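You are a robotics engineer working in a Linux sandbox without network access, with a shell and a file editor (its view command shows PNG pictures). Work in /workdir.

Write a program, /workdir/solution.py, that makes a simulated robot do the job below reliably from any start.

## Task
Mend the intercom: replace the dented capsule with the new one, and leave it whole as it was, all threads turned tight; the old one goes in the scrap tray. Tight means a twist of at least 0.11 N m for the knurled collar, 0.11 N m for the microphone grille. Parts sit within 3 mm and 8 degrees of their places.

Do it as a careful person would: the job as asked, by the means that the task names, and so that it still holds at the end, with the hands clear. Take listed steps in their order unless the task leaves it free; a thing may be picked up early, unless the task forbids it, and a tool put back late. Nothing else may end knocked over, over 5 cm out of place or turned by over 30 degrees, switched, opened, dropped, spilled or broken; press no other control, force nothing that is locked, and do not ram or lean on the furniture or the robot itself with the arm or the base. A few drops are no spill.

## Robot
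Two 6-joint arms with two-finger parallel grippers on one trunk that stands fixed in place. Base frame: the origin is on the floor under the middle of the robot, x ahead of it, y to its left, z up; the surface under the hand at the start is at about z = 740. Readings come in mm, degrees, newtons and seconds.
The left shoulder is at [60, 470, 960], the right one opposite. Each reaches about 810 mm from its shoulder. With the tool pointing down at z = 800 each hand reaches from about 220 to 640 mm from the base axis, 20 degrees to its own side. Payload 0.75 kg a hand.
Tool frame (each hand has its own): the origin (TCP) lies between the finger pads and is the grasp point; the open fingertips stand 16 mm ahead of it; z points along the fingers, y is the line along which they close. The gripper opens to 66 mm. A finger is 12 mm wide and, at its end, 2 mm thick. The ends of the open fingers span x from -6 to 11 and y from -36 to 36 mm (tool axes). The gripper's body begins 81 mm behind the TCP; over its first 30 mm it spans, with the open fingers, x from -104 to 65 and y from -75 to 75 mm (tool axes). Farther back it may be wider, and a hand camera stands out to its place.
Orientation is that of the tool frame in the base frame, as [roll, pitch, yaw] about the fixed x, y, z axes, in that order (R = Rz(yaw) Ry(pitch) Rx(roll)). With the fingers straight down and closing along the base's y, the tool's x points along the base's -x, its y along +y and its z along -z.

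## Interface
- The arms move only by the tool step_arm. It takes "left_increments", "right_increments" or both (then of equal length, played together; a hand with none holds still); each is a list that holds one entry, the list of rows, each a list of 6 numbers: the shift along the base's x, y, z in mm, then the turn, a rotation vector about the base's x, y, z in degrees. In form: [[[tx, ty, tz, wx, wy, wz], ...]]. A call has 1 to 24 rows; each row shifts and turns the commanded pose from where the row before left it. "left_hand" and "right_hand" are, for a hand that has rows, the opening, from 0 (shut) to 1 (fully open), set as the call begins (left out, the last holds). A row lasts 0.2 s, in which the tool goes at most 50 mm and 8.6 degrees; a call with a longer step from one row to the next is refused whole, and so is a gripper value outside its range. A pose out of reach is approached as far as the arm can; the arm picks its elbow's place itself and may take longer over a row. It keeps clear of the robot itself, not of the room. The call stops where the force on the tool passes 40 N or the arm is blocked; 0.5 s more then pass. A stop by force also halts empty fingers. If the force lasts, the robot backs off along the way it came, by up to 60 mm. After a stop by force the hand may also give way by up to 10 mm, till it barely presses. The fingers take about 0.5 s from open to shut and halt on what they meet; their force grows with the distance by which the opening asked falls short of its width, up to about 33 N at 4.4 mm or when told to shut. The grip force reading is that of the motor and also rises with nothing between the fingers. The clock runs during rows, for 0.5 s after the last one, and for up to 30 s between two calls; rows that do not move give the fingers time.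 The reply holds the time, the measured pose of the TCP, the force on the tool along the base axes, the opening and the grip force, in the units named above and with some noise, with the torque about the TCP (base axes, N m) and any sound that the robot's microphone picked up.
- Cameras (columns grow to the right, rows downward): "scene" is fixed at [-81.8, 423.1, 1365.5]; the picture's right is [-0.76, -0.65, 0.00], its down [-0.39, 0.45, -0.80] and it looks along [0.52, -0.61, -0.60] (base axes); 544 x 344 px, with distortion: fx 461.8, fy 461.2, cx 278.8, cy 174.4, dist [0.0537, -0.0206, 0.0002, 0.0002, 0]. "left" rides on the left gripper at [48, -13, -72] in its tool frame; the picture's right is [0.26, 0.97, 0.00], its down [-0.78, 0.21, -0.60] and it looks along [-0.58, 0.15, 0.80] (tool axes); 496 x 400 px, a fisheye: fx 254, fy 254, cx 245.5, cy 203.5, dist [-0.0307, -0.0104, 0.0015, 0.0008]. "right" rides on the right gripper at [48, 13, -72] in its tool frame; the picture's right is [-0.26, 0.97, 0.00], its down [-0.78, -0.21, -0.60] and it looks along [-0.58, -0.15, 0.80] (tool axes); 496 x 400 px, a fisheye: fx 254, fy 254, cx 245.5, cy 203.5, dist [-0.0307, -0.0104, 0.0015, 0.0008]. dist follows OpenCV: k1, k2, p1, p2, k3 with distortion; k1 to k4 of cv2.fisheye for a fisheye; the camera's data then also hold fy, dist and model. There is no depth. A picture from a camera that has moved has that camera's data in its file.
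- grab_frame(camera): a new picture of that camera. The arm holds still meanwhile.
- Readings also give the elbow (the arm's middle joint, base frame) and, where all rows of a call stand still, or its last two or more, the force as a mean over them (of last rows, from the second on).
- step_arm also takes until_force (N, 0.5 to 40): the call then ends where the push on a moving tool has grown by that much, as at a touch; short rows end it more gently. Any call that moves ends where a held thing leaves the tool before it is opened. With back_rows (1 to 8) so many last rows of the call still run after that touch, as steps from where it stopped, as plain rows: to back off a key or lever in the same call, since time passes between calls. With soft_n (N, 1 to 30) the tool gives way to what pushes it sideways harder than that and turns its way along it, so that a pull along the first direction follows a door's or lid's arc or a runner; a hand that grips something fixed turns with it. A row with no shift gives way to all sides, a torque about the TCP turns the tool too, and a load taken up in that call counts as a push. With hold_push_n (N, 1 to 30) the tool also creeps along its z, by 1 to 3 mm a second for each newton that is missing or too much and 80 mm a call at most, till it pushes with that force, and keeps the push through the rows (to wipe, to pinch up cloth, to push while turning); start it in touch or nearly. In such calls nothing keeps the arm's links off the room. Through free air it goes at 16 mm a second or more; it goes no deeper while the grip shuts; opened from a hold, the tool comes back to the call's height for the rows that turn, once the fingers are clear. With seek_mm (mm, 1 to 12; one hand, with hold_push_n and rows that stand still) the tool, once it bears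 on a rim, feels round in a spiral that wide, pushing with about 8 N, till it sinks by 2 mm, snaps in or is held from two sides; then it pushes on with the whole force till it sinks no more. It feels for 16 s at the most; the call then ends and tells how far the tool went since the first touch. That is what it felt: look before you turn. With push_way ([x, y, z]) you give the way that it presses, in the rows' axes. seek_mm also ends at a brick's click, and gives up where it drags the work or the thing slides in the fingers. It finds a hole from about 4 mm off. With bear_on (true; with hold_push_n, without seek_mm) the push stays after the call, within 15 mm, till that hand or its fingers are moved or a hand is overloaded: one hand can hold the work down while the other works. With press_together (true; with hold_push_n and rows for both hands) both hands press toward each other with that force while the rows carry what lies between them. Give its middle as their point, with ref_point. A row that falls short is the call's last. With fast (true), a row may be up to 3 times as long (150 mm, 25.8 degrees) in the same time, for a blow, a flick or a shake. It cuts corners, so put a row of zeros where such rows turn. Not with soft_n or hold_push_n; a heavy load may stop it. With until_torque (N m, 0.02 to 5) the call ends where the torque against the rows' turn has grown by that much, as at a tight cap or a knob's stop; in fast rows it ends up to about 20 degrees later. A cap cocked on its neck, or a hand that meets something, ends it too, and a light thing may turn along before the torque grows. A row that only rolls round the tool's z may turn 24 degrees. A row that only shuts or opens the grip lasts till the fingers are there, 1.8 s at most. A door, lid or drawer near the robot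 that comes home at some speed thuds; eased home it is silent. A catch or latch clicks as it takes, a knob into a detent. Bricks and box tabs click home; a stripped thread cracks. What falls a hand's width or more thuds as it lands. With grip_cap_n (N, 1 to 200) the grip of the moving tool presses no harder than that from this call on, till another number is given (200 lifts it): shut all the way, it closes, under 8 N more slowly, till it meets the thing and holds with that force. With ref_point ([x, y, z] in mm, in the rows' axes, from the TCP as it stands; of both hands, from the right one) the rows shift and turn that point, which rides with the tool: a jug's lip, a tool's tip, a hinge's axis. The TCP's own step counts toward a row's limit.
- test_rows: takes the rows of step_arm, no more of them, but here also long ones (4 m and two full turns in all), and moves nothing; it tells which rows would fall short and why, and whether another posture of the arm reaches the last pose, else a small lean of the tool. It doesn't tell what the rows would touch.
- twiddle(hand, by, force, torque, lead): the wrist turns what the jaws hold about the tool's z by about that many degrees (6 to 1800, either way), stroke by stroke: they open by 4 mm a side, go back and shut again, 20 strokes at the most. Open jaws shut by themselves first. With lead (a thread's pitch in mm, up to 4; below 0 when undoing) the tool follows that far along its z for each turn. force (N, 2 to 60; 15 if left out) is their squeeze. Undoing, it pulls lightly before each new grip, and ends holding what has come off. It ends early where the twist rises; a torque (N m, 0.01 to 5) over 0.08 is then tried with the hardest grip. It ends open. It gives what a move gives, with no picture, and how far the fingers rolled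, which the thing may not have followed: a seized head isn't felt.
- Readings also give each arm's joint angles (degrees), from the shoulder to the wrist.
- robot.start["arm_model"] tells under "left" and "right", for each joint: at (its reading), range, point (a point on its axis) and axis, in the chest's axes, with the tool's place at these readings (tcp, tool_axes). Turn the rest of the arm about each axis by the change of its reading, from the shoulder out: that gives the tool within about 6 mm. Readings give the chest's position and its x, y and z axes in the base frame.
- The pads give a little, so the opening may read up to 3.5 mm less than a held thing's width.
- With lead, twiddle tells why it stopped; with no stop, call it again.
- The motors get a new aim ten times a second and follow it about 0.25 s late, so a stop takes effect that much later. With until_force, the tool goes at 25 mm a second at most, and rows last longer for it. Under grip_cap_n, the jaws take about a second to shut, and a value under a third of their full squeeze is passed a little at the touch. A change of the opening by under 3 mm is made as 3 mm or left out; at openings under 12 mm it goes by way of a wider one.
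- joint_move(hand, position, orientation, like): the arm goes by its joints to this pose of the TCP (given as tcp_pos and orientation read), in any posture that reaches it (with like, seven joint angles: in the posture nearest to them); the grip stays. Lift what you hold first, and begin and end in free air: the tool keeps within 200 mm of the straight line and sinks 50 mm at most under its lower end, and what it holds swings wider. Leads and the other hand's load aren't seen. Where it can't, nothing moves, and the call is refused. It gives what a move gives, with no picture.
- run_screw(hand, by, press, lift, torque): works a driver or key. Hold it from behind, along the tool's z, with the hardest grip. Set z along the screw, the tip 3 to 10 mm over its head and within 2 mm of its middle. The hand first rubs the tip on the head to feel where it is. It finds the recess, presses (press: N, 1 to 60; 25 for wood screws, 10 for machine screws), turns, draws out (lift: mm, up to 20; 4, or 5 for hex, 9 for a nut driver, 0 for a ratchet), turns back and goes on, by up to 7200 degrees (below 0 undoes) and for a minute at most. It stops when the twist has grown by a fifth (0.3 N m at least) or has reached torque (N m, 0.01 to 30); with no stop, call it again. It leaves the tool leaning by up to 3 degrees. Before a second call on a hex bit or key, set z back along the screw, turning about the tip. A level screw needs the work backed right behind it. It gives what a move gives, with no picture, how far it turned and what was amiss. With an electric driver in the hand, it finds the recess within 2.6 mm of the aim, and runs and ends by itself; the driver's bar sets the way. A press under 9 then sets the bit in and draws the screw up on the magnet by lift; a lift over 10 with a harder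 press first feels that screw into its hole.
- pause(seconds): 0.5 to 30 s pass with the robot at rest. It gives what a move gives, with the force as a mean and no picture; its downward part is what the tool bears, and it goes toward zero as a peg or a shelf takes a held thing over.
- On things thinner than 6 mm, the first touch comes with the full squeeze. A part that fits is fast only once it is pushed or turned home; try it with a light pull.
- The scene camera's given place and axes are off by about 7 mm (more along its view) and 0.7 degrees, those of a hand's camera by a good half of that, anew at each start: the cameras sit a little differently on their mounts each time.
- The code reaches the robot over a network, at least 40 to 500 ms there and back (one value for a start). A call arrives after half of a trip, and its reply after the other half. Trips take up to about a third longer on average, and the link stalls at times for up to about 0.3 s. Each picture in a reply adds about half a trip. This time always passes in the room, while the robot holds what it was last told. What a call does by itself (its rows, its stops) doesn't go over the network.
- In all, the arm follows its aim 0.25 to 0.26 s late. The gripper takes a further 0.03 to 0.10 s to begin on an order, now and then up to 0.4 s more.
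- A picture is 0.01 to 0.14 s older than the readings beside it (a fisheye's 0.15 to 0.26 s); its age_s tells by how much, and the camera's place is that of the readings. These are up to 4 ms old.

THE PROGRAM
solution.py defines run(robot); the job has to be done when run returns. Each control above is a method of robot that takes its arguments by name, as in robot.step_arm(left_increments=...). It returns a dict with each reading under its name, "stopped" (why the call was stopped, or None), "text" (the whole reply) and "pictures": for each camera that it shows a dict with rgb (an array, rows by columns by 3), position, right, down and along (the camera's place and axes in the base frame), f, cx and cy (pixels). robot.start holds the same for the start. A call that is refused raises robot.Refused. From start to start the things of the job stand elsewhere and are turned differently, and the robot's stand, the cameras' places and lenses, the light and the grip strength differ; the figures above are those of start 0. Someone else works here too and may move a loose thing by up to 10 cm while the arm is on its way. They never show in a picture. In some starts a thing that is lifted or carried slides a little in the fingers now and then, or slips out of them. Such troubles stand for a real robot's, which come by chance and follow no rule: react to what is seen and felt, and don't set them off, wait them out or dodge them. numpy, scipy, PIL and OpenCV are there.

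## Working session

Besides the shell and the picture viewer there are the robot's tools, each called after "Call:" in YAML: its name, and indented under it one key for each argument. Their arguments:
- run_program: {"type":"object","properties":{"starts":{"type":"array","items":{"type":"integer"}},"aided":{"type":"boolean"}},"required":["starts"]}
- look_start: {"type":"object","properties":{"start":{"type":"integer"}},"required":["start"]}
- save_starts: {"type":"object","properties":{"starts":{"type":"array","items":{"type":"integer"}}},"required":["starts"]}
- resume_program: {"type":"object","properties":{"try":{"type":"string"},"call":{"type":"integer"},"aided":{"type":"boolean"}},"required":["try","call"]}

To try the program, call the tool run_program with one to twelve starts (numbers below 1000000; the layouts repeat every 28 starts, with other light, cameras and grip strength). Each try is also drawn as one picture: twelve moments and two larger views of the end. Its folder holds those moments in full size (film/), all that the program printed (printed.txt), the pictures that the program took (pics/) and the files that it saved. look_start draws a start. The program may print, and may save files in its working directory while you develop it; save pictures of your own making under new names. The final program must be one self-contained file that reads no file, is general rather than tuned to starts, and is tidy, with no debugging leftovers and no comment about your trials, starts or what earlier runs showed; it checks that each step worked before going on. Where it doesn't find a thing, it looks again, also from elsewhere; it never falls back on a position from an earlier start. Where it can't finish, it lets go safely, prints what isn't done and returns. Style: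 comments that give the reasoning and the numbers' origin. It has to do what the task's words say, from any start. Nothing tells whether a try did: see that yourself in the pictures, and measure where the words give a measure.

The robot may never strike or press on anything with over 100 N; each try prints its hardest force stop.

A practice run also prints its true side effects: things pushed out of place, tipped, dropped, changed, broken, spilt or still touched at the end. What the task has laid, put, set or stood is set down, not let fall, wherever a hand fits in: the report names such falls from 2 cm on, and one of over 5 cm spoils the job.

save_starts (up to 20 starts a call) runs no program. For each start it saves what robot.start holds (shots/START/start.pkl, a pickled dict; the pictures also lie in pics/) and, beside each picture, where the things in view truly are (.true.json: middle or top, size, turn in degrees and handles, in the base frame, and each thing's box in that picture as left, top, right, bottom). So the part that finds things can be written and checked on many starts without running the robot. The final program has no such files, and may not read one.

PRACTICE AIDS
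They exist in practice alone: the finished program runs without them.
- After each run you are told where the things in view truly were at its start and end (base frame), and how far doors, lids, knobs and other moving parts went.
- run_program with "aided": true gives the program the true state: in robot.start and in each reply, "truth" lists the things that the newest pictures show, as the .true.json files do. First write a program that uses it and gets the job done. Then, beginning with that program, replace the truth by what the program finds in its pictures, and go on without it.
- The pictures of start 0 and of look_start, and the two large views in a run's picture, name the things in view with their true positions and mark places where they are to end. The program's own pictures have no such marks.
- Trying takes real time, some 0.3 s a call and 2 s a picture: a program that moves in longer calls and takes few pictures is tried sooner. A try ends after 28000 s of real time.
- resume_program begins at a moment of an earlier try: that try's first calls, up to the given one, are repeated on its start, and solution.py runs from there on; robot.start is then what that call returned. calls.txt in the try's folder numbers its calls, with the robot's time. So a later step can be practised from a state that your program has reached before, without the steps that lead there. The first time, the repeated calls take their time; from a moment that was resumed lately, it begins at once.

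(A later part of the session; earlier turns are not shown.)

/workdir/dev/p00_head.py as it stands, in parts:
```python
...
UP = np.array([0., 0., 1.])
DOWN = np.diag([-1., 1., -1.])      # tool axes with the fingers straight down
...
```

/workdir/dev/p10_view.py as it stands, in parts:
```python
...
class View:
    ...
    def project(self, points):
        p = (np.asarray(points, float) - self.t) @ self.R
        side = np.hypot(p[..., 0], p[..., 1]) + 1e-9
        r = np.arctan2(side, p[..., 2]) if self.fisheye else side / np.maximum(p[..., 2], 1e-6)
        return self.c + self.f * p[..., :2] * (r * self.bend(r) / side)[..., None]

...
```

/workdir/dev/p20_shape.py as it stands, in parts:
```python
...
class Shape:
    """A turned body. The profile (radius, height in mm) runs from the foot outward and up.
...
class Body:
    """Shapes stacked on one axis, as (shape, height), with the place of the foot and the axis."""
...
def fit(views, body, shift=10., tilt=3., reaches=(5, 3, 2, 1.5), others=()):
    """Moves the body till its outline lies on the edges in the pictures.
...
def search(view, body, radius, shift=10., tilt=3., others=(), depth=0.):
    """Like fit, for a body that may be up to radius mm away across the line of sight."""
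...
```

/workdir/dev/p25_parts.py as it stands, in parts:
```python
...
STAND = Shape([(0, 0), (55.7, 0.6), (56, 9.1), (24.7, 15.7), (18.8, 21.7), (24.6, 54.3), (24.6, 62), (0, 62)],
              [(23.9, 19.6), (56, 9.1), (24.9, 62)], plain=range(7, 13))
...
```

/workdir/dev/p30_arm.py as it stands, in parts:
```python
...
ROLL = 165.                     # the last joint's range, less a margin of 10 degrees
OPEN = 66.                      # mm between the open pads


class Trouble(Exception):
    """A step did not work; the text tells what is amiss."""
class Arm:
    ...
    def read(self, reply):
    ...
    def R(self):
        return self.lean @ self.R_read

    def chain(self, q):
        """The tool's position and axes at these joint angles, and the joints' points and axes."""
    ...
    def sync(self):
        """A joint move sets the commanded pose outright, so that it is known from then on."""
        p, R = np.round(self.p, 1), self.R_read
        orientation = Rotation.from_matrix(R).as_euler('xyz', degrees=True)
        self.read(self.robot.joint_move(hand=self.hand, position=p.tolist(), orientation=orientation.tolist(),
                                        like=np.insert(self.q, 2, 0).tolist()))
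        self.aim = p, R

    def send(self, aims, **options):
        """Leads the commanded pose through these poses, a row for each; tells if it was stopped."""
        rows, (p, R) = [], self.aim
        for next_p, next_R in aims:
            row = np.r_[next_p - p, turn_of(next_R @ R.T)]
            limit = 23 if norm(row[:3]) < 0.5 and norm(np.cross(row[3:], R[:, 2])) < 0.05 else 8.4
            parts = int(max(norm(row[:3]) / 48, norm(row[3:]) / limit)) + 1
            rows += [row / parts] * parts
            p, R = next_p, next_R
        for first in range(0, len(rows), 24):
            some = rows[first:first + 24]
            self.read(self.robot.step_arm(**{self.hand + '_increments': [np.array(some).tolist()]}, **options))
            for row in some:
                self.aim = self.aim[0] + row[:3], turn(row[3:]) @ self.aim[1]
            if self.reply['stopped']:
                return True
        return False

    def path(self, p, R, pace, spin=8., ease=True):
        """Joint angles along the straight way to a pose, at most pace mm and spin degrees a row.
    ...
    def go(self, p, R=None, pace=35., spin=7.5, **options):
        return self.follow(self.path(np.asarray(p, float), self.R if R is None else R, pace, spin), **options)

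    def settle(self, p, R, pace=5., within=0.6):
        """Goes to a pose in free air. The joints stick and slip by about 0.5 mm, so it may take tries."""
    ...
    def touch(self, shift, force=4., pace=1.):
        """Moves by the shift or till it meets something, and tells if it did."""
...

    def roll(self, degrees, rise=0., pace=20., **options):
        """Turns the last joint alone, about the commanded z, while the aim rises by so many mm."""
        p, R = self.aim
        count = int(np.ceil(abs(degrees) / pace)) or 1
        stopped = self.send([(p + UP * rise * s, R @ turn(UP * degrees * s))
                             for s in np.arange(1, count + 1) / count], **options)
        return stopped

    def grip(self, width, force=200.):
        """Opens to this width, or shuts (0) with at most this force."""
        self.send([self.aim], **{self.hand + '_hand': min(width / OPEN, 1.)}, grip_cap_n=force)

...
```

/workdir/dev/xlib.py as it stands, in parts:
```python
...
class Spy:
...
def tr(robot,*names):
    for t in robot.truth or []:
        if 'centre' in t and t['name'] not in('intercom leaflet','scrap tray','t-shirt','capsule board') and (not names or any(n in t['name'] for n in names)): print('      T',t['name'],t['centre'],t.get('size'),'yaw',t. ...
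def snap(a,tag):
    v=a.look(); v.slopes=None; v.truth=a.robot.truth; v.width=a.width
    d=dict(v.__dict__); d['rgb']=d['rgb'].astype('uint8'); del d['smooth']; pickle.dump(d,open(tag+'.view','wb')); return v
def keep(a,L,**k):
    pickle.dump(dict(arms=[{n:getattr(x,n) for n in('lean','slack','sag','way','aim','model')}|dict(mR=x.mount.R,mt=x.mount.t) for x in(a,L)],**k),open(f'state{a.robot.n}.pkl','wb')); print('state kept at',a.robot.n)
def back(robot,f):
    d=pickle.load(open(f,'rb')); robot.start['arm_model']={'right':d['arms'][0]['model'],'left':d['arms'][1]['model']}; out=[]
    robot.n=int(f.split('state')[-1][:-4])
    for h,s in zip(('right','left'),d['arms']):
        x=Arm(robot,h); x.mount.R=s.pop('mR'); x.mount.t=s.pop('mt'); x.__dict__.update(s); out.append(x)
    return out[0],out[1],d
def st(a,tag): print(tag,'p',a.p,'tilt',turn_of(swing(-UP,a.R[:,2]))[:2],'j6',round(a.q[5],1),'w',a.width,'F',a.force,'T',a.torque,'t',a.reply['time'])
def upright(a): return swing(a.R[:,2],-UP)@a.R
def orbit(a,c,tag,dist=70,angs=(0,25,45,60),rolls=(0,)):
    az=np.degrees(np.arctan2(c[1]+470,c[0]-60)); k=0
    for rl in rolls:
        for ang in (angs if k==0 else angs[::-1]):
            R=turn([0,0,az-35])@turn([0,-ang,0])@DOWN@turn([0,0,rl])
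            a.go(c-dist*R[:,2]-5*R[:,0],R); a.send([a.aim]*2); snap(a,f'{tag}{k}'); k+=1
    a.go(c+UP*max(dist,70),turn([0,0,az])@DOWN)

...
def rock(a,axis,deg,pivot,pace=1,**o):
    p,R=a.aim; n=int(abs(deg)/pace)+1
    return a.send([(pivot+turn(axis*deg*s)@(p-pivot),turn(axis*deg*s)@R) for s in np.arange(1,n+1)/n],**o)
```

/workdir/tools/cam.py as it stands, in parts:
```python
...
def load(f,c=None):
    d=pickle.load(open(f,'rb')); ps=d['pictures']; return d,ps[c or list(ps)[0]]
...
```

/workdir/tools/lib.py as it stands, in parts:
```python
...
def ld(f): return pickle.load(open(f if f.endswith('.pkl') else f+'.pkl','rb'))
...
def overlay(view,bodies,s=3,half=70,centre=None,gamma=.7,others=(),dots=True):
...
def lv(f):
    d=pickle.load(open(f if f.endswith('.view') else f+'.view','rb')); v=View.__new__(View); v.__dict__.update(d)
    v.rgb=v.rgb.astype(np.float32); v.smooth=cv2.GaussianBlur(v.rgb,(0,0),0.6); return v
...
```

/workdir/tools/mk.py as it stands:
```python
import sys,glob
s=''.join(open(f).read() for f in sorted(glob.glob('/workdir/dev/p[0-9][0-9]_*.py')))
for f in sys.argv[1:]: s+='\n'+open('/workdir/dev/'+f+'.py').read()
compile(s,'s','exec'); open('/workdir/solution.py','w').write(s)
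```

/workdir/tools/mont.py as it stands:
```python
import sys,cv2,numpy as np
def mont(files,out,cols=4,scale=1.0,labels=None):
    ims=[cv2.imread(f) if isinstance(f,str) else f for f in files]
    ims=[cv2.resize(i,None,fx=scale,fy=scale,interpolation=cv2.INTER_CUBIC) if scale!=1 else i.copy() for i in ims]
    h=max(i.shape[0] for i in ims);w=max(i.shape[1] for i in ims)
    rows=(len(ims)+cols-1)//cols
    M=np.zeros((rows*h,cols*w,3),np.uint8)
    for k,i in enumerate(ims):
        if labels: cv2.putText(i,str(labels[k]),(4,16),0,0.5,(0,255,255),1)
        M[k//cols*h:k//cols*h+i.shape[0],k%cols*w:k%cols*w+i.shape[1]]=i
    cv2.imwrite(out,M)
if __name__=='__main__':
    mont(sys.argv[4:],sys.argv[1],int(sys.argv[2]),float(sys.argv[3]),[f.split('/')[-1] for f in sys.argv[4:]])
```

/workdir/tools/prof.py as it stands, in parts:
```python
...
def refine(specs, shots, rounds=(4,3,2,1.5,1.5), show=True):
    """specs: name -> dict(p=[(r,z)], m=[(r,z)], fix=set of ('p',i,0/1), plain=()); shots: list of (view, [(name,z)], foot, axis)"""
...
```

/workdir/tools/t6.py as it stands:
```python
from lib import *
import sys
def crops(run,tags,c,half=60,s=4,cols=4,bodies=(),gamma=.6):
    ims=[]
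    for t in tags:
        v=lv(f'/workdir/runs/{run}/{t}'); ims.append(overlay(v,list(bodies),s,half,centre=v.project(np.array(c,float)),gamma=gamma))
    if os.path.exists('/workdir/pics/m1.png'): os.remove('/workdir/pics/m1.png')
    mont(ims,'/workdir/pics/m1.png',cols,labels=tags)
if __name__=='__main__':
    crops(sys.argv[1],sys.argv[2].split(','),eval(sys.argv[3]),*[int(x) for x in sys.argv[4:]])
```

```bash
cd /workdir; cut -c1-200 runs/026_start0/printed.txt | head -48
```

```text
sag [-0.01 -0.97 -0.35 -0.1   0.07  0.19] [0.02 0.84 0.32 0.15 0.13 0.07]
near p [ 299.4 -111.7  754.5] tilt [-0.17  0.12] j6 54.3 w 0.0 F [-2.4 -3.8 -0.7] T [ 0.13 -0.12  0.04] t 495.4
[ 0.05  0.06 -0.26  0.01 -0.02  0.07]
f3 p [ 299.7 -111.9  754.3] tilt [-0.27  0.12] j6 54.3 w 0.0 F [0.93 1.66 9.93] T [-0.18  0.07  0.05] t 497.0
      [ 0.02  1.05  0.55 -0.03 -0.13 -0.04]
f6 p [ 299.7 -112.   754.3] tilt [-0.26 -0.08] j6 54.6 w 0.0 F [ 1.32  3.04 14.13] T [-0.11  0.11 -0.06] t 498.7
      [-0.05  1.4   0.58  0.1   0.01 -0.36]
f10 p [ 299.7 -112.   754.3] tilt [-0.26 -0.18] j6 54.7 w 0.0 F [ 0.74  1.18 18.71] T [-0.12  0.08 -0.09] t 500.3
      [-0.08  1.79  0.73  0.15  0.07 -0.48]
f15 p [ 299.8 -112.1  754.3] tilt [-0.26 -0.18] j6 54.7 w 0.0 F [-0.14  0.12 22.69] T [ 0.04 -0.12  0.01] t 501.9
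      [-0.07  2.26  0.99  0.11  0.03 -0.46]
f20 p [ 299.9 -112.1  754.2] tilt [-0.26 -0.08] j6 54.6 w 0.0 F [ 0.75  0.91 28.26] T [-0.12 -0.01 -0.01] t 503.5
      [-0.02  2.68  1.32 -0.06 -0.1  -0.33]
f25 p [ 299.8 -112.4  754.2] tilt [-0.26 -0.18] j6 54.7 w 0.0 F [ 0.51  1.24 32.85] T [-0.12  0.1  -0.01] t 505.2
      [-0.04  3.21  1.44 -0.02 -0.02 -0.44]
   >> 304 step_arm stopped in row 3 (right hand): the force on the tool passed its limit at 41 N (the readings are from after the stop); the commanded pose is now the measured one
f30 p [ 300.1 -114.   754.7] tilt [-0.37  0.02] j6 54.3 w 0.0 F [ 1.46  1.35 39.26] T [-0.15  0.07  0.06] t 506.4
      [ 0.16  3.8   1.57 -0.19 -0.24 -0.04]
f20 p [ 302.2 -110.1  756.8] tilt [ 0.14 -0.47] j6 54.6 w 0.0 F [-0.22 -0.51 -3.02] T [ 0.07 -0.02  0.  ] t 508.0
      [ 0.04  2.89  1.58  0.06 -0.07 -0.39]
f10 p [ 304.9 -105.2  761.7] tilt [ 0.94 -0.87] j6 54.5 w 0.0 F [ 0.07  0.31 -4.27] T [ 0.1  -0.21  0.05] t 509.6
      [ 0.02  2.29  1.74  0.03  0.03 -0.29]
f0 p [311.3 -93.6 777.6] tilt [ 3.04 -2.18] j6 55.0 w 0.0 F [-0.02 -0.16 -4.28] T [ 0.03  0.04 -0.03] t 511.3
      [-0.09  1.88  2.24  0.16 -0.16 -0.72]
   >> 320 step_arm stopped in row 3 (right hand): the force on the tool passed its limit at 60 N (the readings are from after the stop); the commanded pose is now the measured one
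sag [-1.1   4.73  0.58 -2.4  -2.81  0.83] [0.02 0.84 0.32 0.15 0.13 0.07]
near p [ 258.3 -331.2  756. ] tilt [-0.26  0.33] j6 32.6 w 0.0 F [-5.9 -3.8 17.5] T [ 0.02 -0.2   0.05] t 548.6
[ 0.    0.33 -0.24  0.16 -0.37 -0.28]
f3 p [ 258.3 -331.4  756. ] tilt [-0.16  0.23] j6 32.5 w 0.0 F [ 1.86  0.16 20.58] T [-0.1   0.13 -0.02] t 550.2
      [ 0.06  1.05  0.21 -0.12  0.15  0.13]
f6 p [ 258.3 -331.5  756. ] tilt [-0.16  0.13] j6 32.6 w 0.0 F [ 2.16  0.98 24.14] T [-0.05  0.1  -0.05] t 551.8
      [ 0.03  1.24  0.28 -0.03  0.22 -0.02]
f10 p [ 258.3 -331.5  756. ] tilt [-0.26  0.13] j6 32.9 w 0.0 F [ 0.76  0.31 26.08] T [ 0.06 -0.04 -0.04] t 553.5
      [-0.03  1.43  0.43  0.14  0.09 -0.28]
f15 p [ 258.4 -331.6  755.9] tilt [-0.26  0.03] j6 33.0 w 0.0 F [ 2.52  0.48 34.25] T [-0.07  0.11 -0.03] t 555.1
      [-0.05  1.7   0.51  0.24  0.15 -0.42]
f20 p [ 258.4 -331.7  755.9] tilt [-0.06  0.02] j6 32.5 w 0.0 F [ 3.61  1.54 36.53] T [-0.11  0.09  0.07] t 556.7
      [ 0.11  2.    0.55 -0.23  0.28  0.13]
f25 p [ 258.3 -331.7  755.9] tilt [-0.16 -0.07] j6 32.9 w 0.0 F [ 2.81  1.48 38.42] T [ 0.02  0.   -0.08] t 558.4
      [-0.02  2.28  0.65  0.05  0.31 -0.32]
   >> 332 step_arm stopped in row 4 (right hand): the force on the tool passed its limit at 41 N (the readings are from after the stop); the commanded pose is now the measured one
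f30 p [ 258.1 -331.3  756.1] tilt [-0.06  0.02] j6 32.6 w 0.0 F [ 2.06  1.22 39.52] T [ 0.16 -0.16 -0.02] t 559.6
      [-0.01  2.57  0.82 -0.3   0.19  0.02]
f20 p [ 259.1 -330.5  756.9] tilt [-0.06  0.12] j6 32.4 w 0.0 F [-2.11 -1.18 -2.44] T [ 0.14 -0.16 -0.01] t 561.2
      [ 0.01  2.09  0.87 -0.38 -0.2   0.23]
f10 p [ 260.3 -329.6  757.3] tilt [ 0.14 -0.08] j6 32.3 w 0.0 F [-0.41  0.03 -3.82] T [-0.1   0.14  0.02] t 562.9
      [ 0.04  1.61  0.71 -0.42  0.03  0.29]
f0 p [ 268.3 -325.1  761.9] tilt [ 1.04 -1.58] j6 32.9 w 0.0 F [-0.45 -0.21 -3.52] T [-0.09  0.14  0.03] t 564.5
```

```bash
cd /workdir; python3 - <<'E'
s=open('dev/p30_arm.py').read()
s=s.replace('''OPEN = 66.                      # mm between the open pads
''','''OPEN = 66.                      # mm between the open pads
# N m for each degree that a joint trails its aim, found by pressing on the table.
STIFF = np.array([0.75, 4.6, 4.0, 0.18, 0.65, 0.18])
''')
s=s.replace('''        p, R = np.round(self.p, 1), self.R_read
        orientation''','''        p, R = self.chain(self.q + self.sag)[:2]
        orientation''')
s=s.replace('''            if self.reply['stopped']:
                return True
        return False
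''','''            if 'now the measured one' in self.reply['text']:
                self.aim = self.p.copy(), self.R_read
            if 'out of reach' in self.reply['text']:
                self.sync()
                return True
            if self.reply['stopped']:
                return True
        return False
''')
s=s.replace('''    def roll(self''','''    def load(self, force):
        """How far the joints' aims must lead to push with this force (N, base axes) and no other."""
        at, _, points, axes = self.chain(self.q)
        lead = np.cross(axes, at - points) @ force / 1000 / STIFF
        return lead + self.slack * np.clip(lead / 0.1, -1, 1)

    def roll(self''')
open('dev/p30_arm.py','w').write(s)
E
cat > dev/x8.py <<'E'
FOOT=Shape(STAND.profile,STAND.marks[:2],plain=range(7,13))
def run(robot):
    robot=Spy(robot); a,L,d=back(robot,'/workdir/runs/020_start0/state281.pkl'); foot=d['foot']
    a.settle(foot+UP*94-2*a.R[:,0],upright(a))
    a.grip(0); st(a,'shut'); snap(a,'l0'); tr(robot,'inter','dent')
    X=a.R[:,0].copy(); piv=a.aim[0]-UP*18; now=0
    for k,deg in enumerate([3,-3,3,-3,3,-3,3,-3,4,-4,4,-4,5,-5,6,-6]):
        rock(a,X,deg-now,piv,2); now=deg; st(a,f'rock{k} {deg}'); pop='pop' in a.reply['text']
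        if pop: break
    rock(a,X,-now,piv); st(a,'up'); snap(a,'l1'); tr(robot,'inter','dent')
    a.go(a.p+UP*5,pace=2,relax=False,learn=0); st(a,'up'); snap(a,'l1'); tr(robot,'inter','dent')
    a.go(a.p+UP*25,pace=4); st(a,'up'); snap(a,'l2'); tr(robot,'inter','dent'); print('sag',a.sag)
    a.go([440,-50,870],DOWN); a.go([440,-50,775],DOWN); print('sag',a.sag); snap(a,'l3'); tr(robot,'dent')
    print(a.touch(-UP*20,4)); st(a,'down'); snap(a,'l4'); tr(robot,'dent')
    a.grip(50); a.go(a.p+UP*30,learn=1); snap(a,'l5'); a.go(a.p+UP*90,learn=1); tr(robot,'dent'); a.grip(66); a.sync()
    orbit(a,foot+UP*72,'m',50,angs=(0,20,35,50,62),rolls=(0,120)); 
    orbit(a,np.array([436,-287,762.]),'n',60,angs=(0,20,35,48)); tr(robot); keep(a,L,foot=foot)
E
python3 tools/mk.py xlib x8
```

```text
(no output)
```

Call:
resume_program:
  try: "020_start0"
  call: 281
  aided: true

```text
start 0: the program ran to its end; ended at 585 s after 80 calls; force stops 0; side effects: none; picture: runs/027_start0/film.png
truly, at the start (base frame, mm): intercom microphone middle [346.0, -49.0, 778.0], turned -62.0 degrees; new capsule middle [436.0, -285.0, 763.0], turned -135.0 degrees; microphone grille middle [346.0, -49.0, 831.0], turned -62.0 degrees; scrap tray top [438.0, 122.0, 744.0], turned -115.0 degrees; capsule board middle [421.0, -257.0, 748.0], turned -81.0 degrees; scrap tray middle [438.0, 122.0, 751.0], turned -115.0 degrees; intercom leaflet middle [638.0, -56.0, 873.0], turned -92.0 degrees
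truly, at the end (base frame, mm): intercom microphone middle [346.0, -49.0, 778.0], turned -61.0 degrees; shock ring middle [422.0, -129.0, 743.0], turned -119.0 degrees; pop filter middle [235.0, -107.0, 751.0], turned -116.0 degrees; new capsule middle [436.0, -285.0, 763.0], turned -135.0 degrees; knurled collar middle [364.0, -146.0, 750.0], turned 159.0 degrees; microphone grille middle [300.0, -189.0, 768.0], turned -118.0 degrees; dented capsule middle [434.0, -51.0, 755.0], turned -110.0 degrees; scrap tray top [438.0, 122.0, 744.0], turned -115.0 degrees; capsule board middle [421.0, -257.0, 748.0], turned -81.0 degrees; intercom leaflet middle [638.0, -56.0, 873.0], turned -92.0 degrees; scrap tray middle [438.0, 122.0, 751.0], turned -115.0 degrees
aw -56.0 tilt 1 [810.0, 842.0]
up p [348.7 -50.8 836.8] tilt [-0.08  0.22] j6 0.5 w 18.2 F [ 0.6  0.8 -4.8] T [ 0.19 -0.03 -0.03] t 480.8
      T intercom microphone [346.0, -49.0, 778.0] [112.0, 112.0, 76.0] yaw -61.0 tilt 0 [740.0, 816.0]
      T dented capsule [347.0, -49.0, 829.0] [26.0, 26.0, 31.0] yaw -56.0 tilt 1 [813.0, 845.0]
up p [347.7 -51.4 860. ] tilt [-0.24  0.34] j6 0.7 w 18.2 F [-1.5 -2.3 -1.3] T [ 0.07 -0.07  0.01] t 483.8
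      T intercom microphone [346.0, -49.0, 778.0] [112.0, 112.0, 76.0] yaw -61.0 tilt 0 [740.0, 816.0]
      T dented capsule [346.0, -50.0, 852.0] [26.0, 26.0, 31.0] yaw -56.0 tilt 1 [836.0, 868.0]
sag [ 0.05 -0.59  0.36 -0.14 -1.53 -0.2 ]
sag [ 0.14 -0.3   0.21 -0.13 -1.52  0.11]
      T dented capsule [436.0, -49.0, 771.0] [26.0, 26.0, 31.0] yaw -110.0 tilt 1 [755.0, 787.0]
   >> 303 step_arm stopped in row 6 (right hand): the force on the tool changed by as much as was asked; the commanded pose now lies on the row's line, as far along as the tool got
True
down p [437.7 -54.8 769.6] tilt [-0.36  0.32] j6 46.8 w 18.2 F [-0.1 -0.5 -2. ] T [ 0.12 -0.11 -0.03] t 492.0
      T dented capsule [434.0, -51.0, 761.0] [26.0, 26.0, 31.0] yaw -110.0 tilt 1 [745.0, 777.0]
      T dented capsule [434.0, -51.0, 755.0] [26.0, 26.0, 31.0] yaw -110.0 tilt 0 [740.0, 771.0]
   >> 326 step_arm right hand out of reach, approached as far as the arm can: row 18 (row 18: the arm would meet the robot's body; short by 0.0 mm and 7.0 degrees)
   >> 330 step_arm right hand out of reach, approached as far as the arm can: row 5 (row 5: the arm would meet the robot's body; short by 1.0 mm and 5.0 degrees)
   >> 334 step_arm right hand out of reach, approached as far as the arm can: row 6 (row 6: the arm would meet the robot's body; short by 1.0 mm and 4.0 degrees)
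      T intercom microphone [346.0, -49.0, 778.0] [112.0, 112.0, 76.0] yaw -61.0 tilt 0 [740.0, 816.0]
      T shock ring [422.0, -129.0, 743.0] [26.0, 26.0, 6.0] yaw -119.0 tilt 0 [740.0, 746.0]
      T pop filter [235.0, -107.0, 751.0] [34.0, 34.0, 22.0] yaw -116.0 tilt 0 [740.0, 762.0]
      T new capsule [436.0, -285.0, 763.0] [26.0, 26.0, 31.0] yaw -135.0 tilt 0 [748.0, 779.0]
      T knurled collar [364.0, -146.0, 750.0] [35.0, 35.0, 19.0] yaw 159.0 tilt 0 [740.0, 759.0]
      T microphone grille [300.0, -189.0, 768.0] [48.0, 48.0, 57.0] yaw -118.0 tilt 0 [740.0, 797.0]
      T dented capsule [434.0, -51.0, 755.0] [26.0, 26.0, 31.0] yaw -110.0 tilt 0 [740.0, 771.0]
state kept at 361
```

```bash
cd /workdir; cut -c1-200 runs/027_start0/printed.txt | head -48; python3 tools/t6.py 027_start0 m0,m1,m2,m3,m4,m6,m8,m9 347,-50,808 50 4 4
```

```text
shut p [348.5 -50.8 832.2] tilt [0.08 0.11] j6 0.6 w 18.4 F [-0.01  0.39 -0.18] T [-0.06  0.04 -0.01] t 469.1
      T intercom microphone [346.0, -49.0, 778.0] [112.0, 112.0, 76.0] yaw -61.0 tilt 0 [740.0, 816.0]
      T dented capsule [346.0, -49.0, 825.0] [26.0, 26.0, 31.0] yaw -61.0 tilt 0 [809.0, 840.0]
rock0 3 p [347.7 -50.8 832.4] tilt [-1.4  -1.91] j6 2.9 w 18.7 F [-2.2 -2.9 -0.2] T [0.49 0.36 0.03] t 470.4
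rock1 -3 p [348.7 -50.9 832.9] tilt [1.39 1.88] j6 -1.1 w 18.6 F [0.3 1.7 0.5] T [-0.27 -0.44 -0.04] t 471.8
rock2 3 p [347.7 -50.6 832.5] tilt [-1.46 -1.98] j6 3.2 w 18.6 F [-2.5 -3.8 -0.1] T [ 0.41  0.34 -0.08] t 473.2
rock3 -3 p [348.9 -50.9 832.9] tilt [1.51 2.04] j6 -1.3 w 18.5 F [0.5 1.3 1.6] T [-0.33 -0.38 -0.01] t 474.7
rock4 3 p [347.5 -50.3 832.5] tilt [-1.4 -1.9] j6 3.4 w 18.4 F [ 0. -1.  0.] T [ 0.22  0.53 -0.06] t 476.1
   >> 292 step_arm heard: pop
rock5 -3 p [349.4 -50.5 834.2] tilt [1.83 2.17] j6 -1.7 w 18.2 F [-0.4 -0.9  1.5] T [ 0.03 -0.13  0.03] t 477.5
up p [348.9 -50.8 833.9] tilt [0.22 0.13] j6 0.5 w 18.2 F [ 1.2  0.8 -0.4] T [-0.03  0.12 -0.03] t 478.9
      T intercom microphone [346.0, -49.0, 778.0] [112.0, 112.0, 76.0] yaw -61.0 tilt 0 [740.0, 816.0]
      T dented capsule [347.0, -49.0, 826.0] [26.0, 26.0, 31.0] yaw -56.0 tilt 1 [810.0, 842.0]
up p [348.7 -50.8 836.8] tilt [-0.08  0.22] j6 0.5 w 18.2 F [ 0.6  0.8 -4.8] T [ 0.19 -0.03 -0.03] t 480.8
      T intercom microphone [346.0, -49.0, 778.0] [112.0, 112.0, 76.0] yaw -61.0 tilt 0 [740.0, 816.0]
      T dented capsule [347.0, -49.0, 829.0] [26.0, 26.0, 31.0] yaw -56.0 tilt 1 [813.0, 845.0]
up p [347.7 -51.4 860. ] tilt [-0.24  0.34] j6 0.7 w 18.2 F [-1.5 -2.3 -1.3] T [ 0.07 -0.07  0.01] t 483.8
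      T intercom microphone [346.0, -49.0, 778.0] [112.0, 112.0, 76.0] yaw -61.0 tilt 0 [740.0, 816.0]
      T dented capsule [346.0, -50.0, 852.0] [26.0, 26.0, 31.0] yaw -56.0 tilt 1 [836.0, 868.0]
sag [ 0.05 -0.59  0.36 -0.14 -1.53 -0.2 ]
sag [ 0.14 -0.3   0.21 -0.13 -1.52  0.11]
      T dented capsule [436.0, -49.0, 771.0] [26.0, 26.0, 31.0] yaw -110.0 tilt 1 [755.0, 787.0]
   >> 303 step_arm stopped in row 6 (right hand): the force on the tool changed by as much as was asked; the commanded pose now lies on the row's line, as far along as the tool got
True
down p [437.7 -54.8 769.6] tilt [-0.36  0.32] j6 46.8 w 18.2 F [-0.1 -0.5 -2. ] T [ 0.12 -0.11 -0.03] t 492.0
      T dented capsule [434.0, -51.0, 761.0] [26.0, 26.0, 31.0] yaw -110.0 tilt 1 [745.0, 777.0]
      T dented capsule [434.0, -51.0, 755.0] [26.0, 26.0, 31.0] yaw -110.0 tilt 0 [740.0, 771.0]
   >> 326 step_arm right hand out of reach, approached as far as the arm can: row 18 (row 18: the arm would meet the robot's body; short by 0.0 mm and 7.0 degrees)
   >> 330 step_arm right hand out of reach, approached as far as the arm can: row 5 (row 5: the arm would meet the robot's body; short by 1.0 mm and 5.0 degrees)
   >> 334 step_arm right hand out of reach, approached as far as the arm can: row 6 (row 6: the arm would meet the robot's body; short by 1.0 mm and 4.0 degrees)
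      T intercom microphone [346.0, -49.0, 778.0] [112.0, 112.0, 76.0] yaw -61.0 tilt 0 [740.0, 816.0]
      T shock ring [422.0, -129.0, 743.0] [26.0, 26.0, 6.0] yaw -119.0 tilt 0 [740.0, 746.0]
      T pop filter [235.0, -107.0, 751.0] [34.0, 34.0, 22.0] yaw -116.0 tilt 0 [740.0, 762.0]
      T new capsule [436.0, -285.0, 763.0] [26.0, 26.0, 31.0] yaw -135.0 tilt 0 [748.0, 779.0]
      T knurled collar [364.0, -146.0, 750.0] [35.0, 35.0, 19.0] yaw 159.0 tilt 0 [740.0, 759.0]
      T microphone grille [300.0, -189.0, 768.0] [48.0, 48.0, 57.0] yaw -118.0 tilt 0 [740.0, 797.0]
      T dented capsule [434.0, -51.0, 755.0] [26.0, 26.0, 31.0] yaw -110.0 tilt 0 [740.0, 771.0]
state kept at 361
```

View /workdir/pics/m1.png

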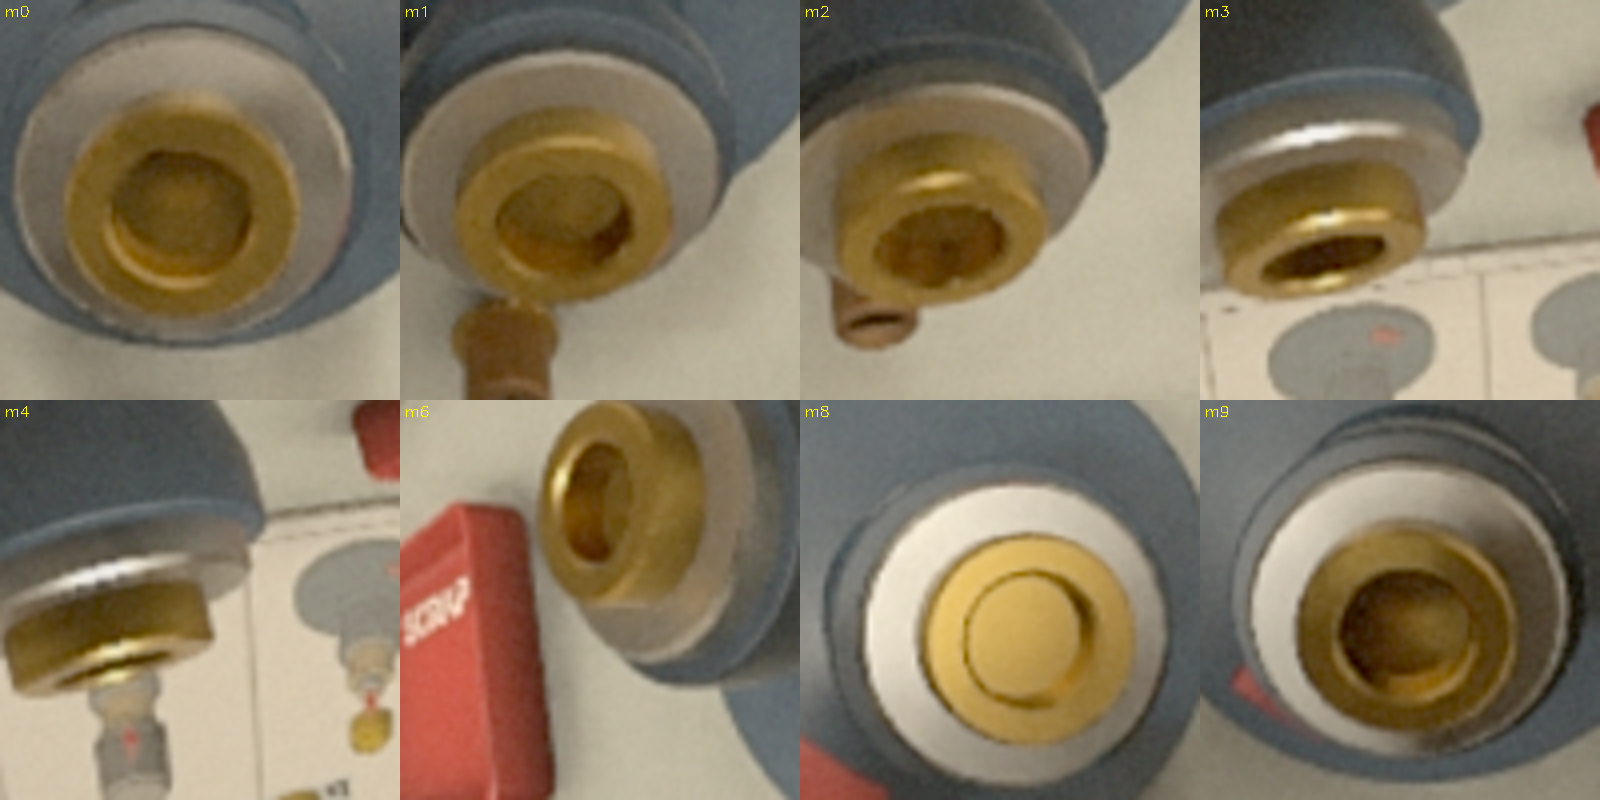

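```bash
cd /workdir; python3 - <<'E'
import sys; sys.path.insert(0,'tools')
from lib import *
ims=[];lab=[]
for t,c in (('n0',(438,-287,763)),('n1',(438,-287,763)),('n2',(438,-287,763)),('n3',(438,-287,763)),('l2',None),('l3',None),('l5',(437,-54,755)),('m2',(437,-54,755))):
    v=lv('runs/027_start0/'+t); c=v.tool[1]-UP*8 if c is None else np.array(c,float)
    ims.append(overlay(v,[],4,50,centre=v.project(c),gamma=.6)); lab.append(t)
mont(ims,'pics/m1.png',4,labels=lab)
E
```

```text
(no output)
```

View /workdir/pics/m1.png

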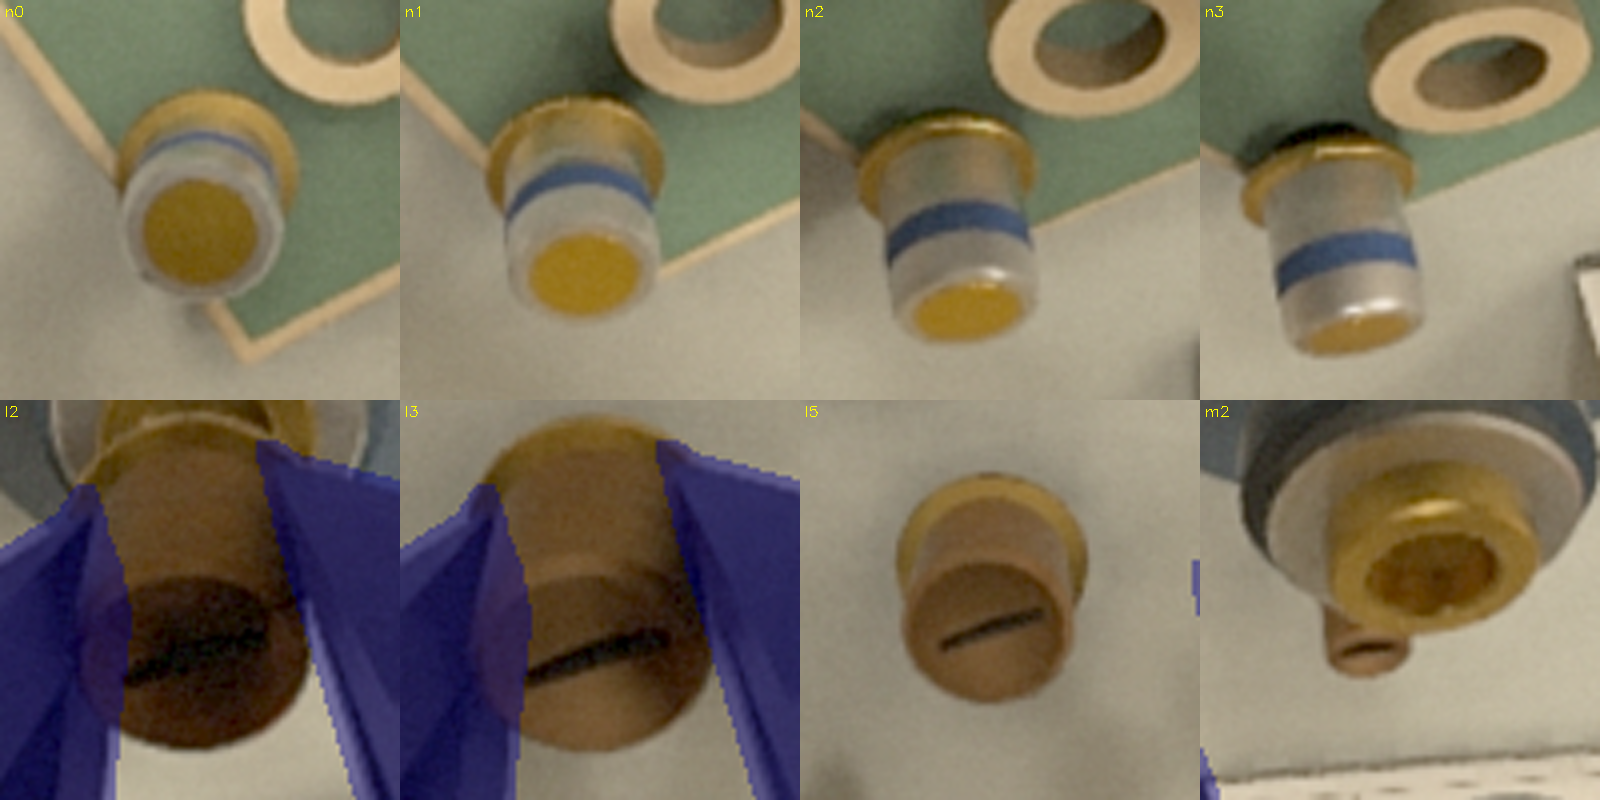

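```bash
cd /workdir; cat > tools/t8.py <<'E'
from prof import *
FOOTP=dict(p=STAND.profile.tolist(),m=STAND.marks[:2].tolist(),fix='all',plain=range(7,13))
specs={'base':FOOTP,
'boss':dict(p=[(0,0),(20.5,0),(20.5,6),(0,6)],m=[],fix={('p',0,1),('p',1,1),('p',1,0),('p',3,1)},plain={2}),
'sock':dict(p=[(0,0),(13.5,0),(13.5,8),(8.3,8),(8.3,1),(0,1)],m=[(8.3,8),(13.5,8),(13.5,0)],fix={('p',0,1),('p',1,1),('p',5,1),('p',4,1),('p',4,0)},plain={2})}
S={n:Shape(s['p'],s['m'],s.get('plain',())) for n,s in specs.items()}
stack=[('base',0),('boss',62),('sock',68)]
foot=ld('runs/027_start0/state361')['foot']; print(foot)
shots=[]
for k in range(10):
    v=lv(f'runs/027_start0/m{k}')
    b=search(v,Body([(S[n],z) for n,z in stack],foot),5,depth=4); b=fit(v,b,reaches=(5,4,3,2)); print(k,b.foot,b.axis*57.3,b.support)
    shots.append((v,stack,b.foot,b.axis))
S,B=refine(specs,shots,(3,3,3,2,2,2,1.5,1.5,1.5))
for b in B: print(b.at(76),b.axis*57.3)
mont([overlay(shots[i][0],B[i],3,80,centre=shots[i][0].project(B[i].at(60))) for i in (0,1,2,3,8,9)],'pics/m1.png',3)
E
python3 tools/t8.py
```

```text
[347.03 -52.18 738.4 ]
0 [347.23 -52.31 738.4 ] [-0.21 -0.42 57.3 ] 0.875
1 [348.93 -56.01 736.99] [-1.28  0.62 57.28] 0.8464163822525598
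2 [352.47 -59.52 736.64] [-1.85  0.94 57.26] 0.8157389635316699
3 [358.01 -60.81 736.  ] [-3.5   2.44 57.14] 0.49427480916030536
4 [353.93 -58.06 736.66] [-1.1   1.16 57.28] 0.2426470588235294
5 [347.52 -60.13 738.55] [-1.74  0.85 57.27] 0.21933085501858737
6 [354.94 -53.41 733.78] [ 0.29 -0.06 57.3 ] 0.17611336032388664
7 [347.18 -62.73 743.02] [-2.19  1.59 57.24] 0.20119521912350596
8 [348.59 -56.63 737.07] [-0.36  0.9  57.29] 0.8835098335854765
9 [346.39 -52.61 738.34] [ 0.11  0.48 57.3 ] 0.812874251497006Traceback (most recent call last):
  File "/workdir/tools/t8.py", line 14, in <module>
    S,B=refine(specs,shots,(3,3,3,2,2,2,1.5,1.5,1.5))
        ~~~~~~^^^^^^^^^^^^^^^^^^^^^^^^^^^^^^^^^^^^^^^
  File "/workdir/tools/prof.py", line 7, in refine
    pw=np.array([1e6 if ((k,i,c) in specs[n].get('fix',()) or specs[n].get('fix')=='all' or (c==0 and specs[n][k][i][0]==0)) else 1/2.**2 for n,k,i,c in keys])
                         ^^^^^^^^^^^^^^^^^^^^^^^^^^^^^^^^^
TypeError: 'in <string>' requires string as left operand, not tuple
```

View /workdir/pics/m1.png

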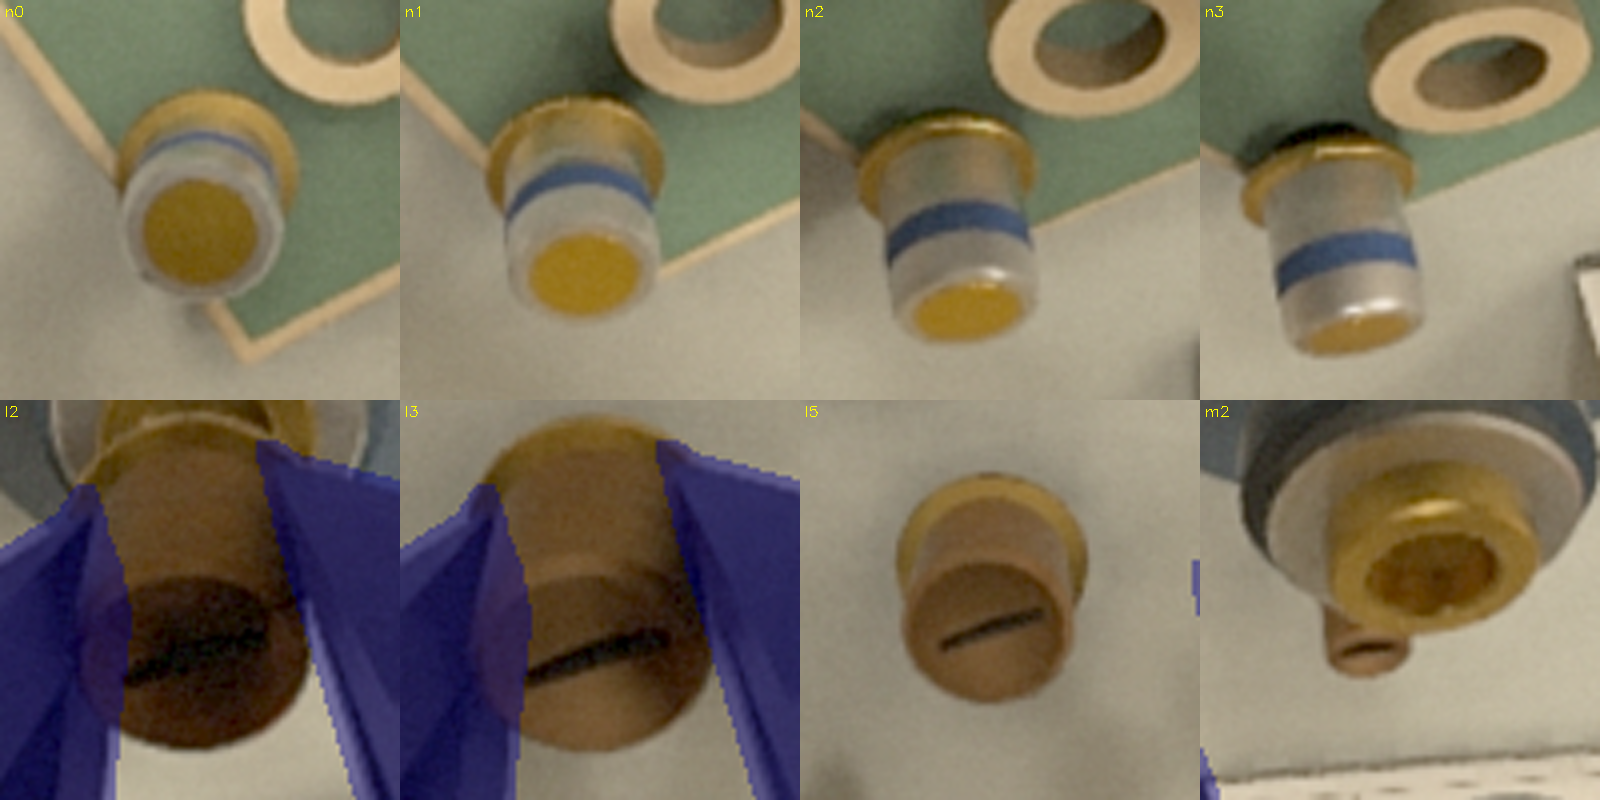

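```bash
cd /workdir; sed -i "s/((k,i,c) in specs\[n\].get('fix',()) or specs\[n\].get('fix')=='all' or/(specs[n].get('fix')=='all' or (k,i,c) in specs[n].get('fix',()) or/" tools/prof.py
cat > tools/t8.py <<'E'
from prof import *
FOOTP=dict(p=STAND.profile.tolist(),m=STAND.marks[:2].tolist(),fix='all',plain=range(7,13))
specs={'base':FOOTP,
'boss':dict(p=[(0,0),(20.5,0),(20.5,6),(0,6)],m=[],fix={('p',0,1),('p',1,1),('p',1,0),('p',3,1)},plain={2}),
'sock':dict(p=[(0,0),(13.5,0),(13.5,8),(8.3,8),(8.3,1),(0,1)],m=[(8.3,8),(13.5,0)],fix={('p',0,1),('p',1,1),('p',5,1),('p',4,1),('p',4,0)},plain={2,6}),
'old':dict(p=[(0,0),(7.5,0),(7.5,7),(13,7),(13,9),(10,9),(10,31),(0,31)],m=[],fix={('p',0,1),('p',1,1),('p',1,0),('p',2,0),('p',2,1),('p',7,1),('p',5,1)},plain={6}),
'ring':dict(p=[(10,0),(13,0),(13,6),(10,6),(10,0)],m=[],fix={('p',0,0),('p',0,1),('p',4,0),('p',4,1),('p',3,0),('p',3,1)},plain={0,6}),
'collar':dict(p=[(14,0),(17.5,0),(17.5,19),(10.5,19),(10.5,16),(14,16),(14,0)],m=[],fix={('p',i,c) for i in (0,4,5,6) for c in (0,1)},plain={0}),
'filter':dict(p=[(0,0),(17,0),(17,18),(13,22),(0,22)],m=[],fix={('p',0,1),('p',4,1)}),
}
S={n:Shape(s['p'],s['m'],s.get('plain',())) for n,s in specs.items()}
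s0=[('base',0),('boss',62),('sock',68)]; s1=s0+[('old',69)]; s2=s1+[('ring',78)]; s3=s0[:2]+[('old',69),('collar',68)]; s4=s0[:2]+[('collar',68),('filter',88)]
foot=ld('runs/027_start0/state361')['foot']; print(foot)
shots=[];tags=[]
for run,tag,ks,stack in (('027','m',range(10),s0),('020','k',range(5),s1),('019','k',range(5),s2),('018','c',range(8),s3),('018','f',range(10),s4)):
  for k in ks:
    v=lv(f'runs/{run}_start0/{tag}{k}')
    b=search(v,Body([(S[n],z) for n,z in stack],foot),14,depth=9); b=fit(v,b,reaches=(5,4,3,2))
    if b.support>.45: shots.append((v,stack,b.foot,b.axis)); tags.append(f'{run}{tag}{k}')
    else: print('bad',run,tag,k,b.support)
S,B=refine(specs,shots,(3,3,3,2,2,2,1.5,1.5,1.5)); print(tags)
sel=[tags.index(t) for t in ('027m0','027m2','020k0','020k2','019k0','019k2','018c0','018c1','018c2','018f0','018f1','018f2') if t in tags]
mont([overlay(shots[i][0],B[i],4,52,centre=shots[i][0].project(B[i].at(78))) for i in sel],'pics/m1.png',4,labels=[tags[i] for i in sel])
E
rm pics/m1.png; python3 tools/t8.py
```

```text
[347.03 -52.18 738.4 ]
boss [(0.0, 0.0), (20.5, 0.0), (21.1, 4.6), (0.0, 6.0)] []
sock [(0.0, 0.0), (14.0, 0.0), (13.7, 7.1), (8.3, 8.0), (8.3, 1.0), (0.0, 1.0)] [(8.2, 6.9), (13.9, 0.1)]
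old [(0.0, 0.0), (7.5, 0.0), (7.5, 7.0), (13.1, 7.0), (13.0, 8.1), (10.3, 9.0), (9.7, 30.2), (0.0, 31.0)] []
ring [(10.0, 0.0), (13.5, 0.0), (13.4, 5.3), (10.0, 6.0), (10.0, 0.0)] []
collar [(14.0, 0.0), (17.9, 0.1), (17.8, 18.3), (10.3, 19.5), (10.5, 16.0), (14.0, 16.0), (14.0, 0.0)] []
filter [(0.0, 0.0), (17.2, -0.2), (16.9, 16.1), (14.0, 21.0), (0.0, 22.0)] []
{'base-2': (5001, 0.08, 0.39), 'base-1': (1433, 0.18, 0.18), 'base2': (515, 0.19, 0.29), 'base3': (106, 0.1, 0.37), 'base4': (4372, 0.07, 0.39), 'boss3': (154, 0.43, 0.36), 'boss4': (1461, 0.41, 0.36), 'collar2': (490, 0.35, 0.19), 'collar3': (262, 0.45, 0.35), 'collar4': (382, 0.29, 0.43), 'collar6': (170, 0.15, 0.27), 'collar8': (10, 0.67, 0.21), 'filter2': (302, 0.42, 0.24), 'filter3': (104, 0.26, 0.33), 'filter4': (292, 0.14, 0.35), 'filter5': (44, 0.08, 0.29), 'filter6': (151, 0.11, 0.24), 'old7': (14, 0.35, 0.42), 'old8': (62, 0.27, 0.26), 'old11': (274, 0.34, 0.37), 'old12': (429, 0.21, 0.56), 'ring2': (133, 0.47, 0.18), 'ring3': (30, 0.34, 0.41), 'ring4': (78, 0.2, 0.42), 'sock-2': (586, 0.21, 0.21), 'sock-1': (257, 0.51, 0.32), 'sock3': (140, 0.37, 0.19), 'sock4': (433, 0.39, 0.29), 'sock5': (6, 0.54, 0.1)}
support [0.89 0.91 0.88 0.92 0.79 0.84 0.9  0.92 0.84 0.87 0.88 0.93 0.9  0.89 0.93 0.88 0.92 0.88 0.91 0.92 0.85 0.89 0.87 0.82 0.85 0.92 0.91 0.91 0.87 0.86 0.89
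 0.88 0.87 0.94 0.88 0.86 0.89 0.88]
['027m0', '027m1', '027m2', '027m3', '027m4', '027m5', '027m6', '027m7', '027m8', '027m9', '020k0', '020k1', '020k2', '020k3', '020k4', '019k0', '019k1', '019k2', '019k3', '019k4', '018c0', '018c1', '018c2', '018c3', '018c4', '018c5', '018c6', '018c7', '018f0', '018f1', '018f2', '018f3', '018f4', '018f5', '018f6', '018f7', '018f8', '018f9']
```

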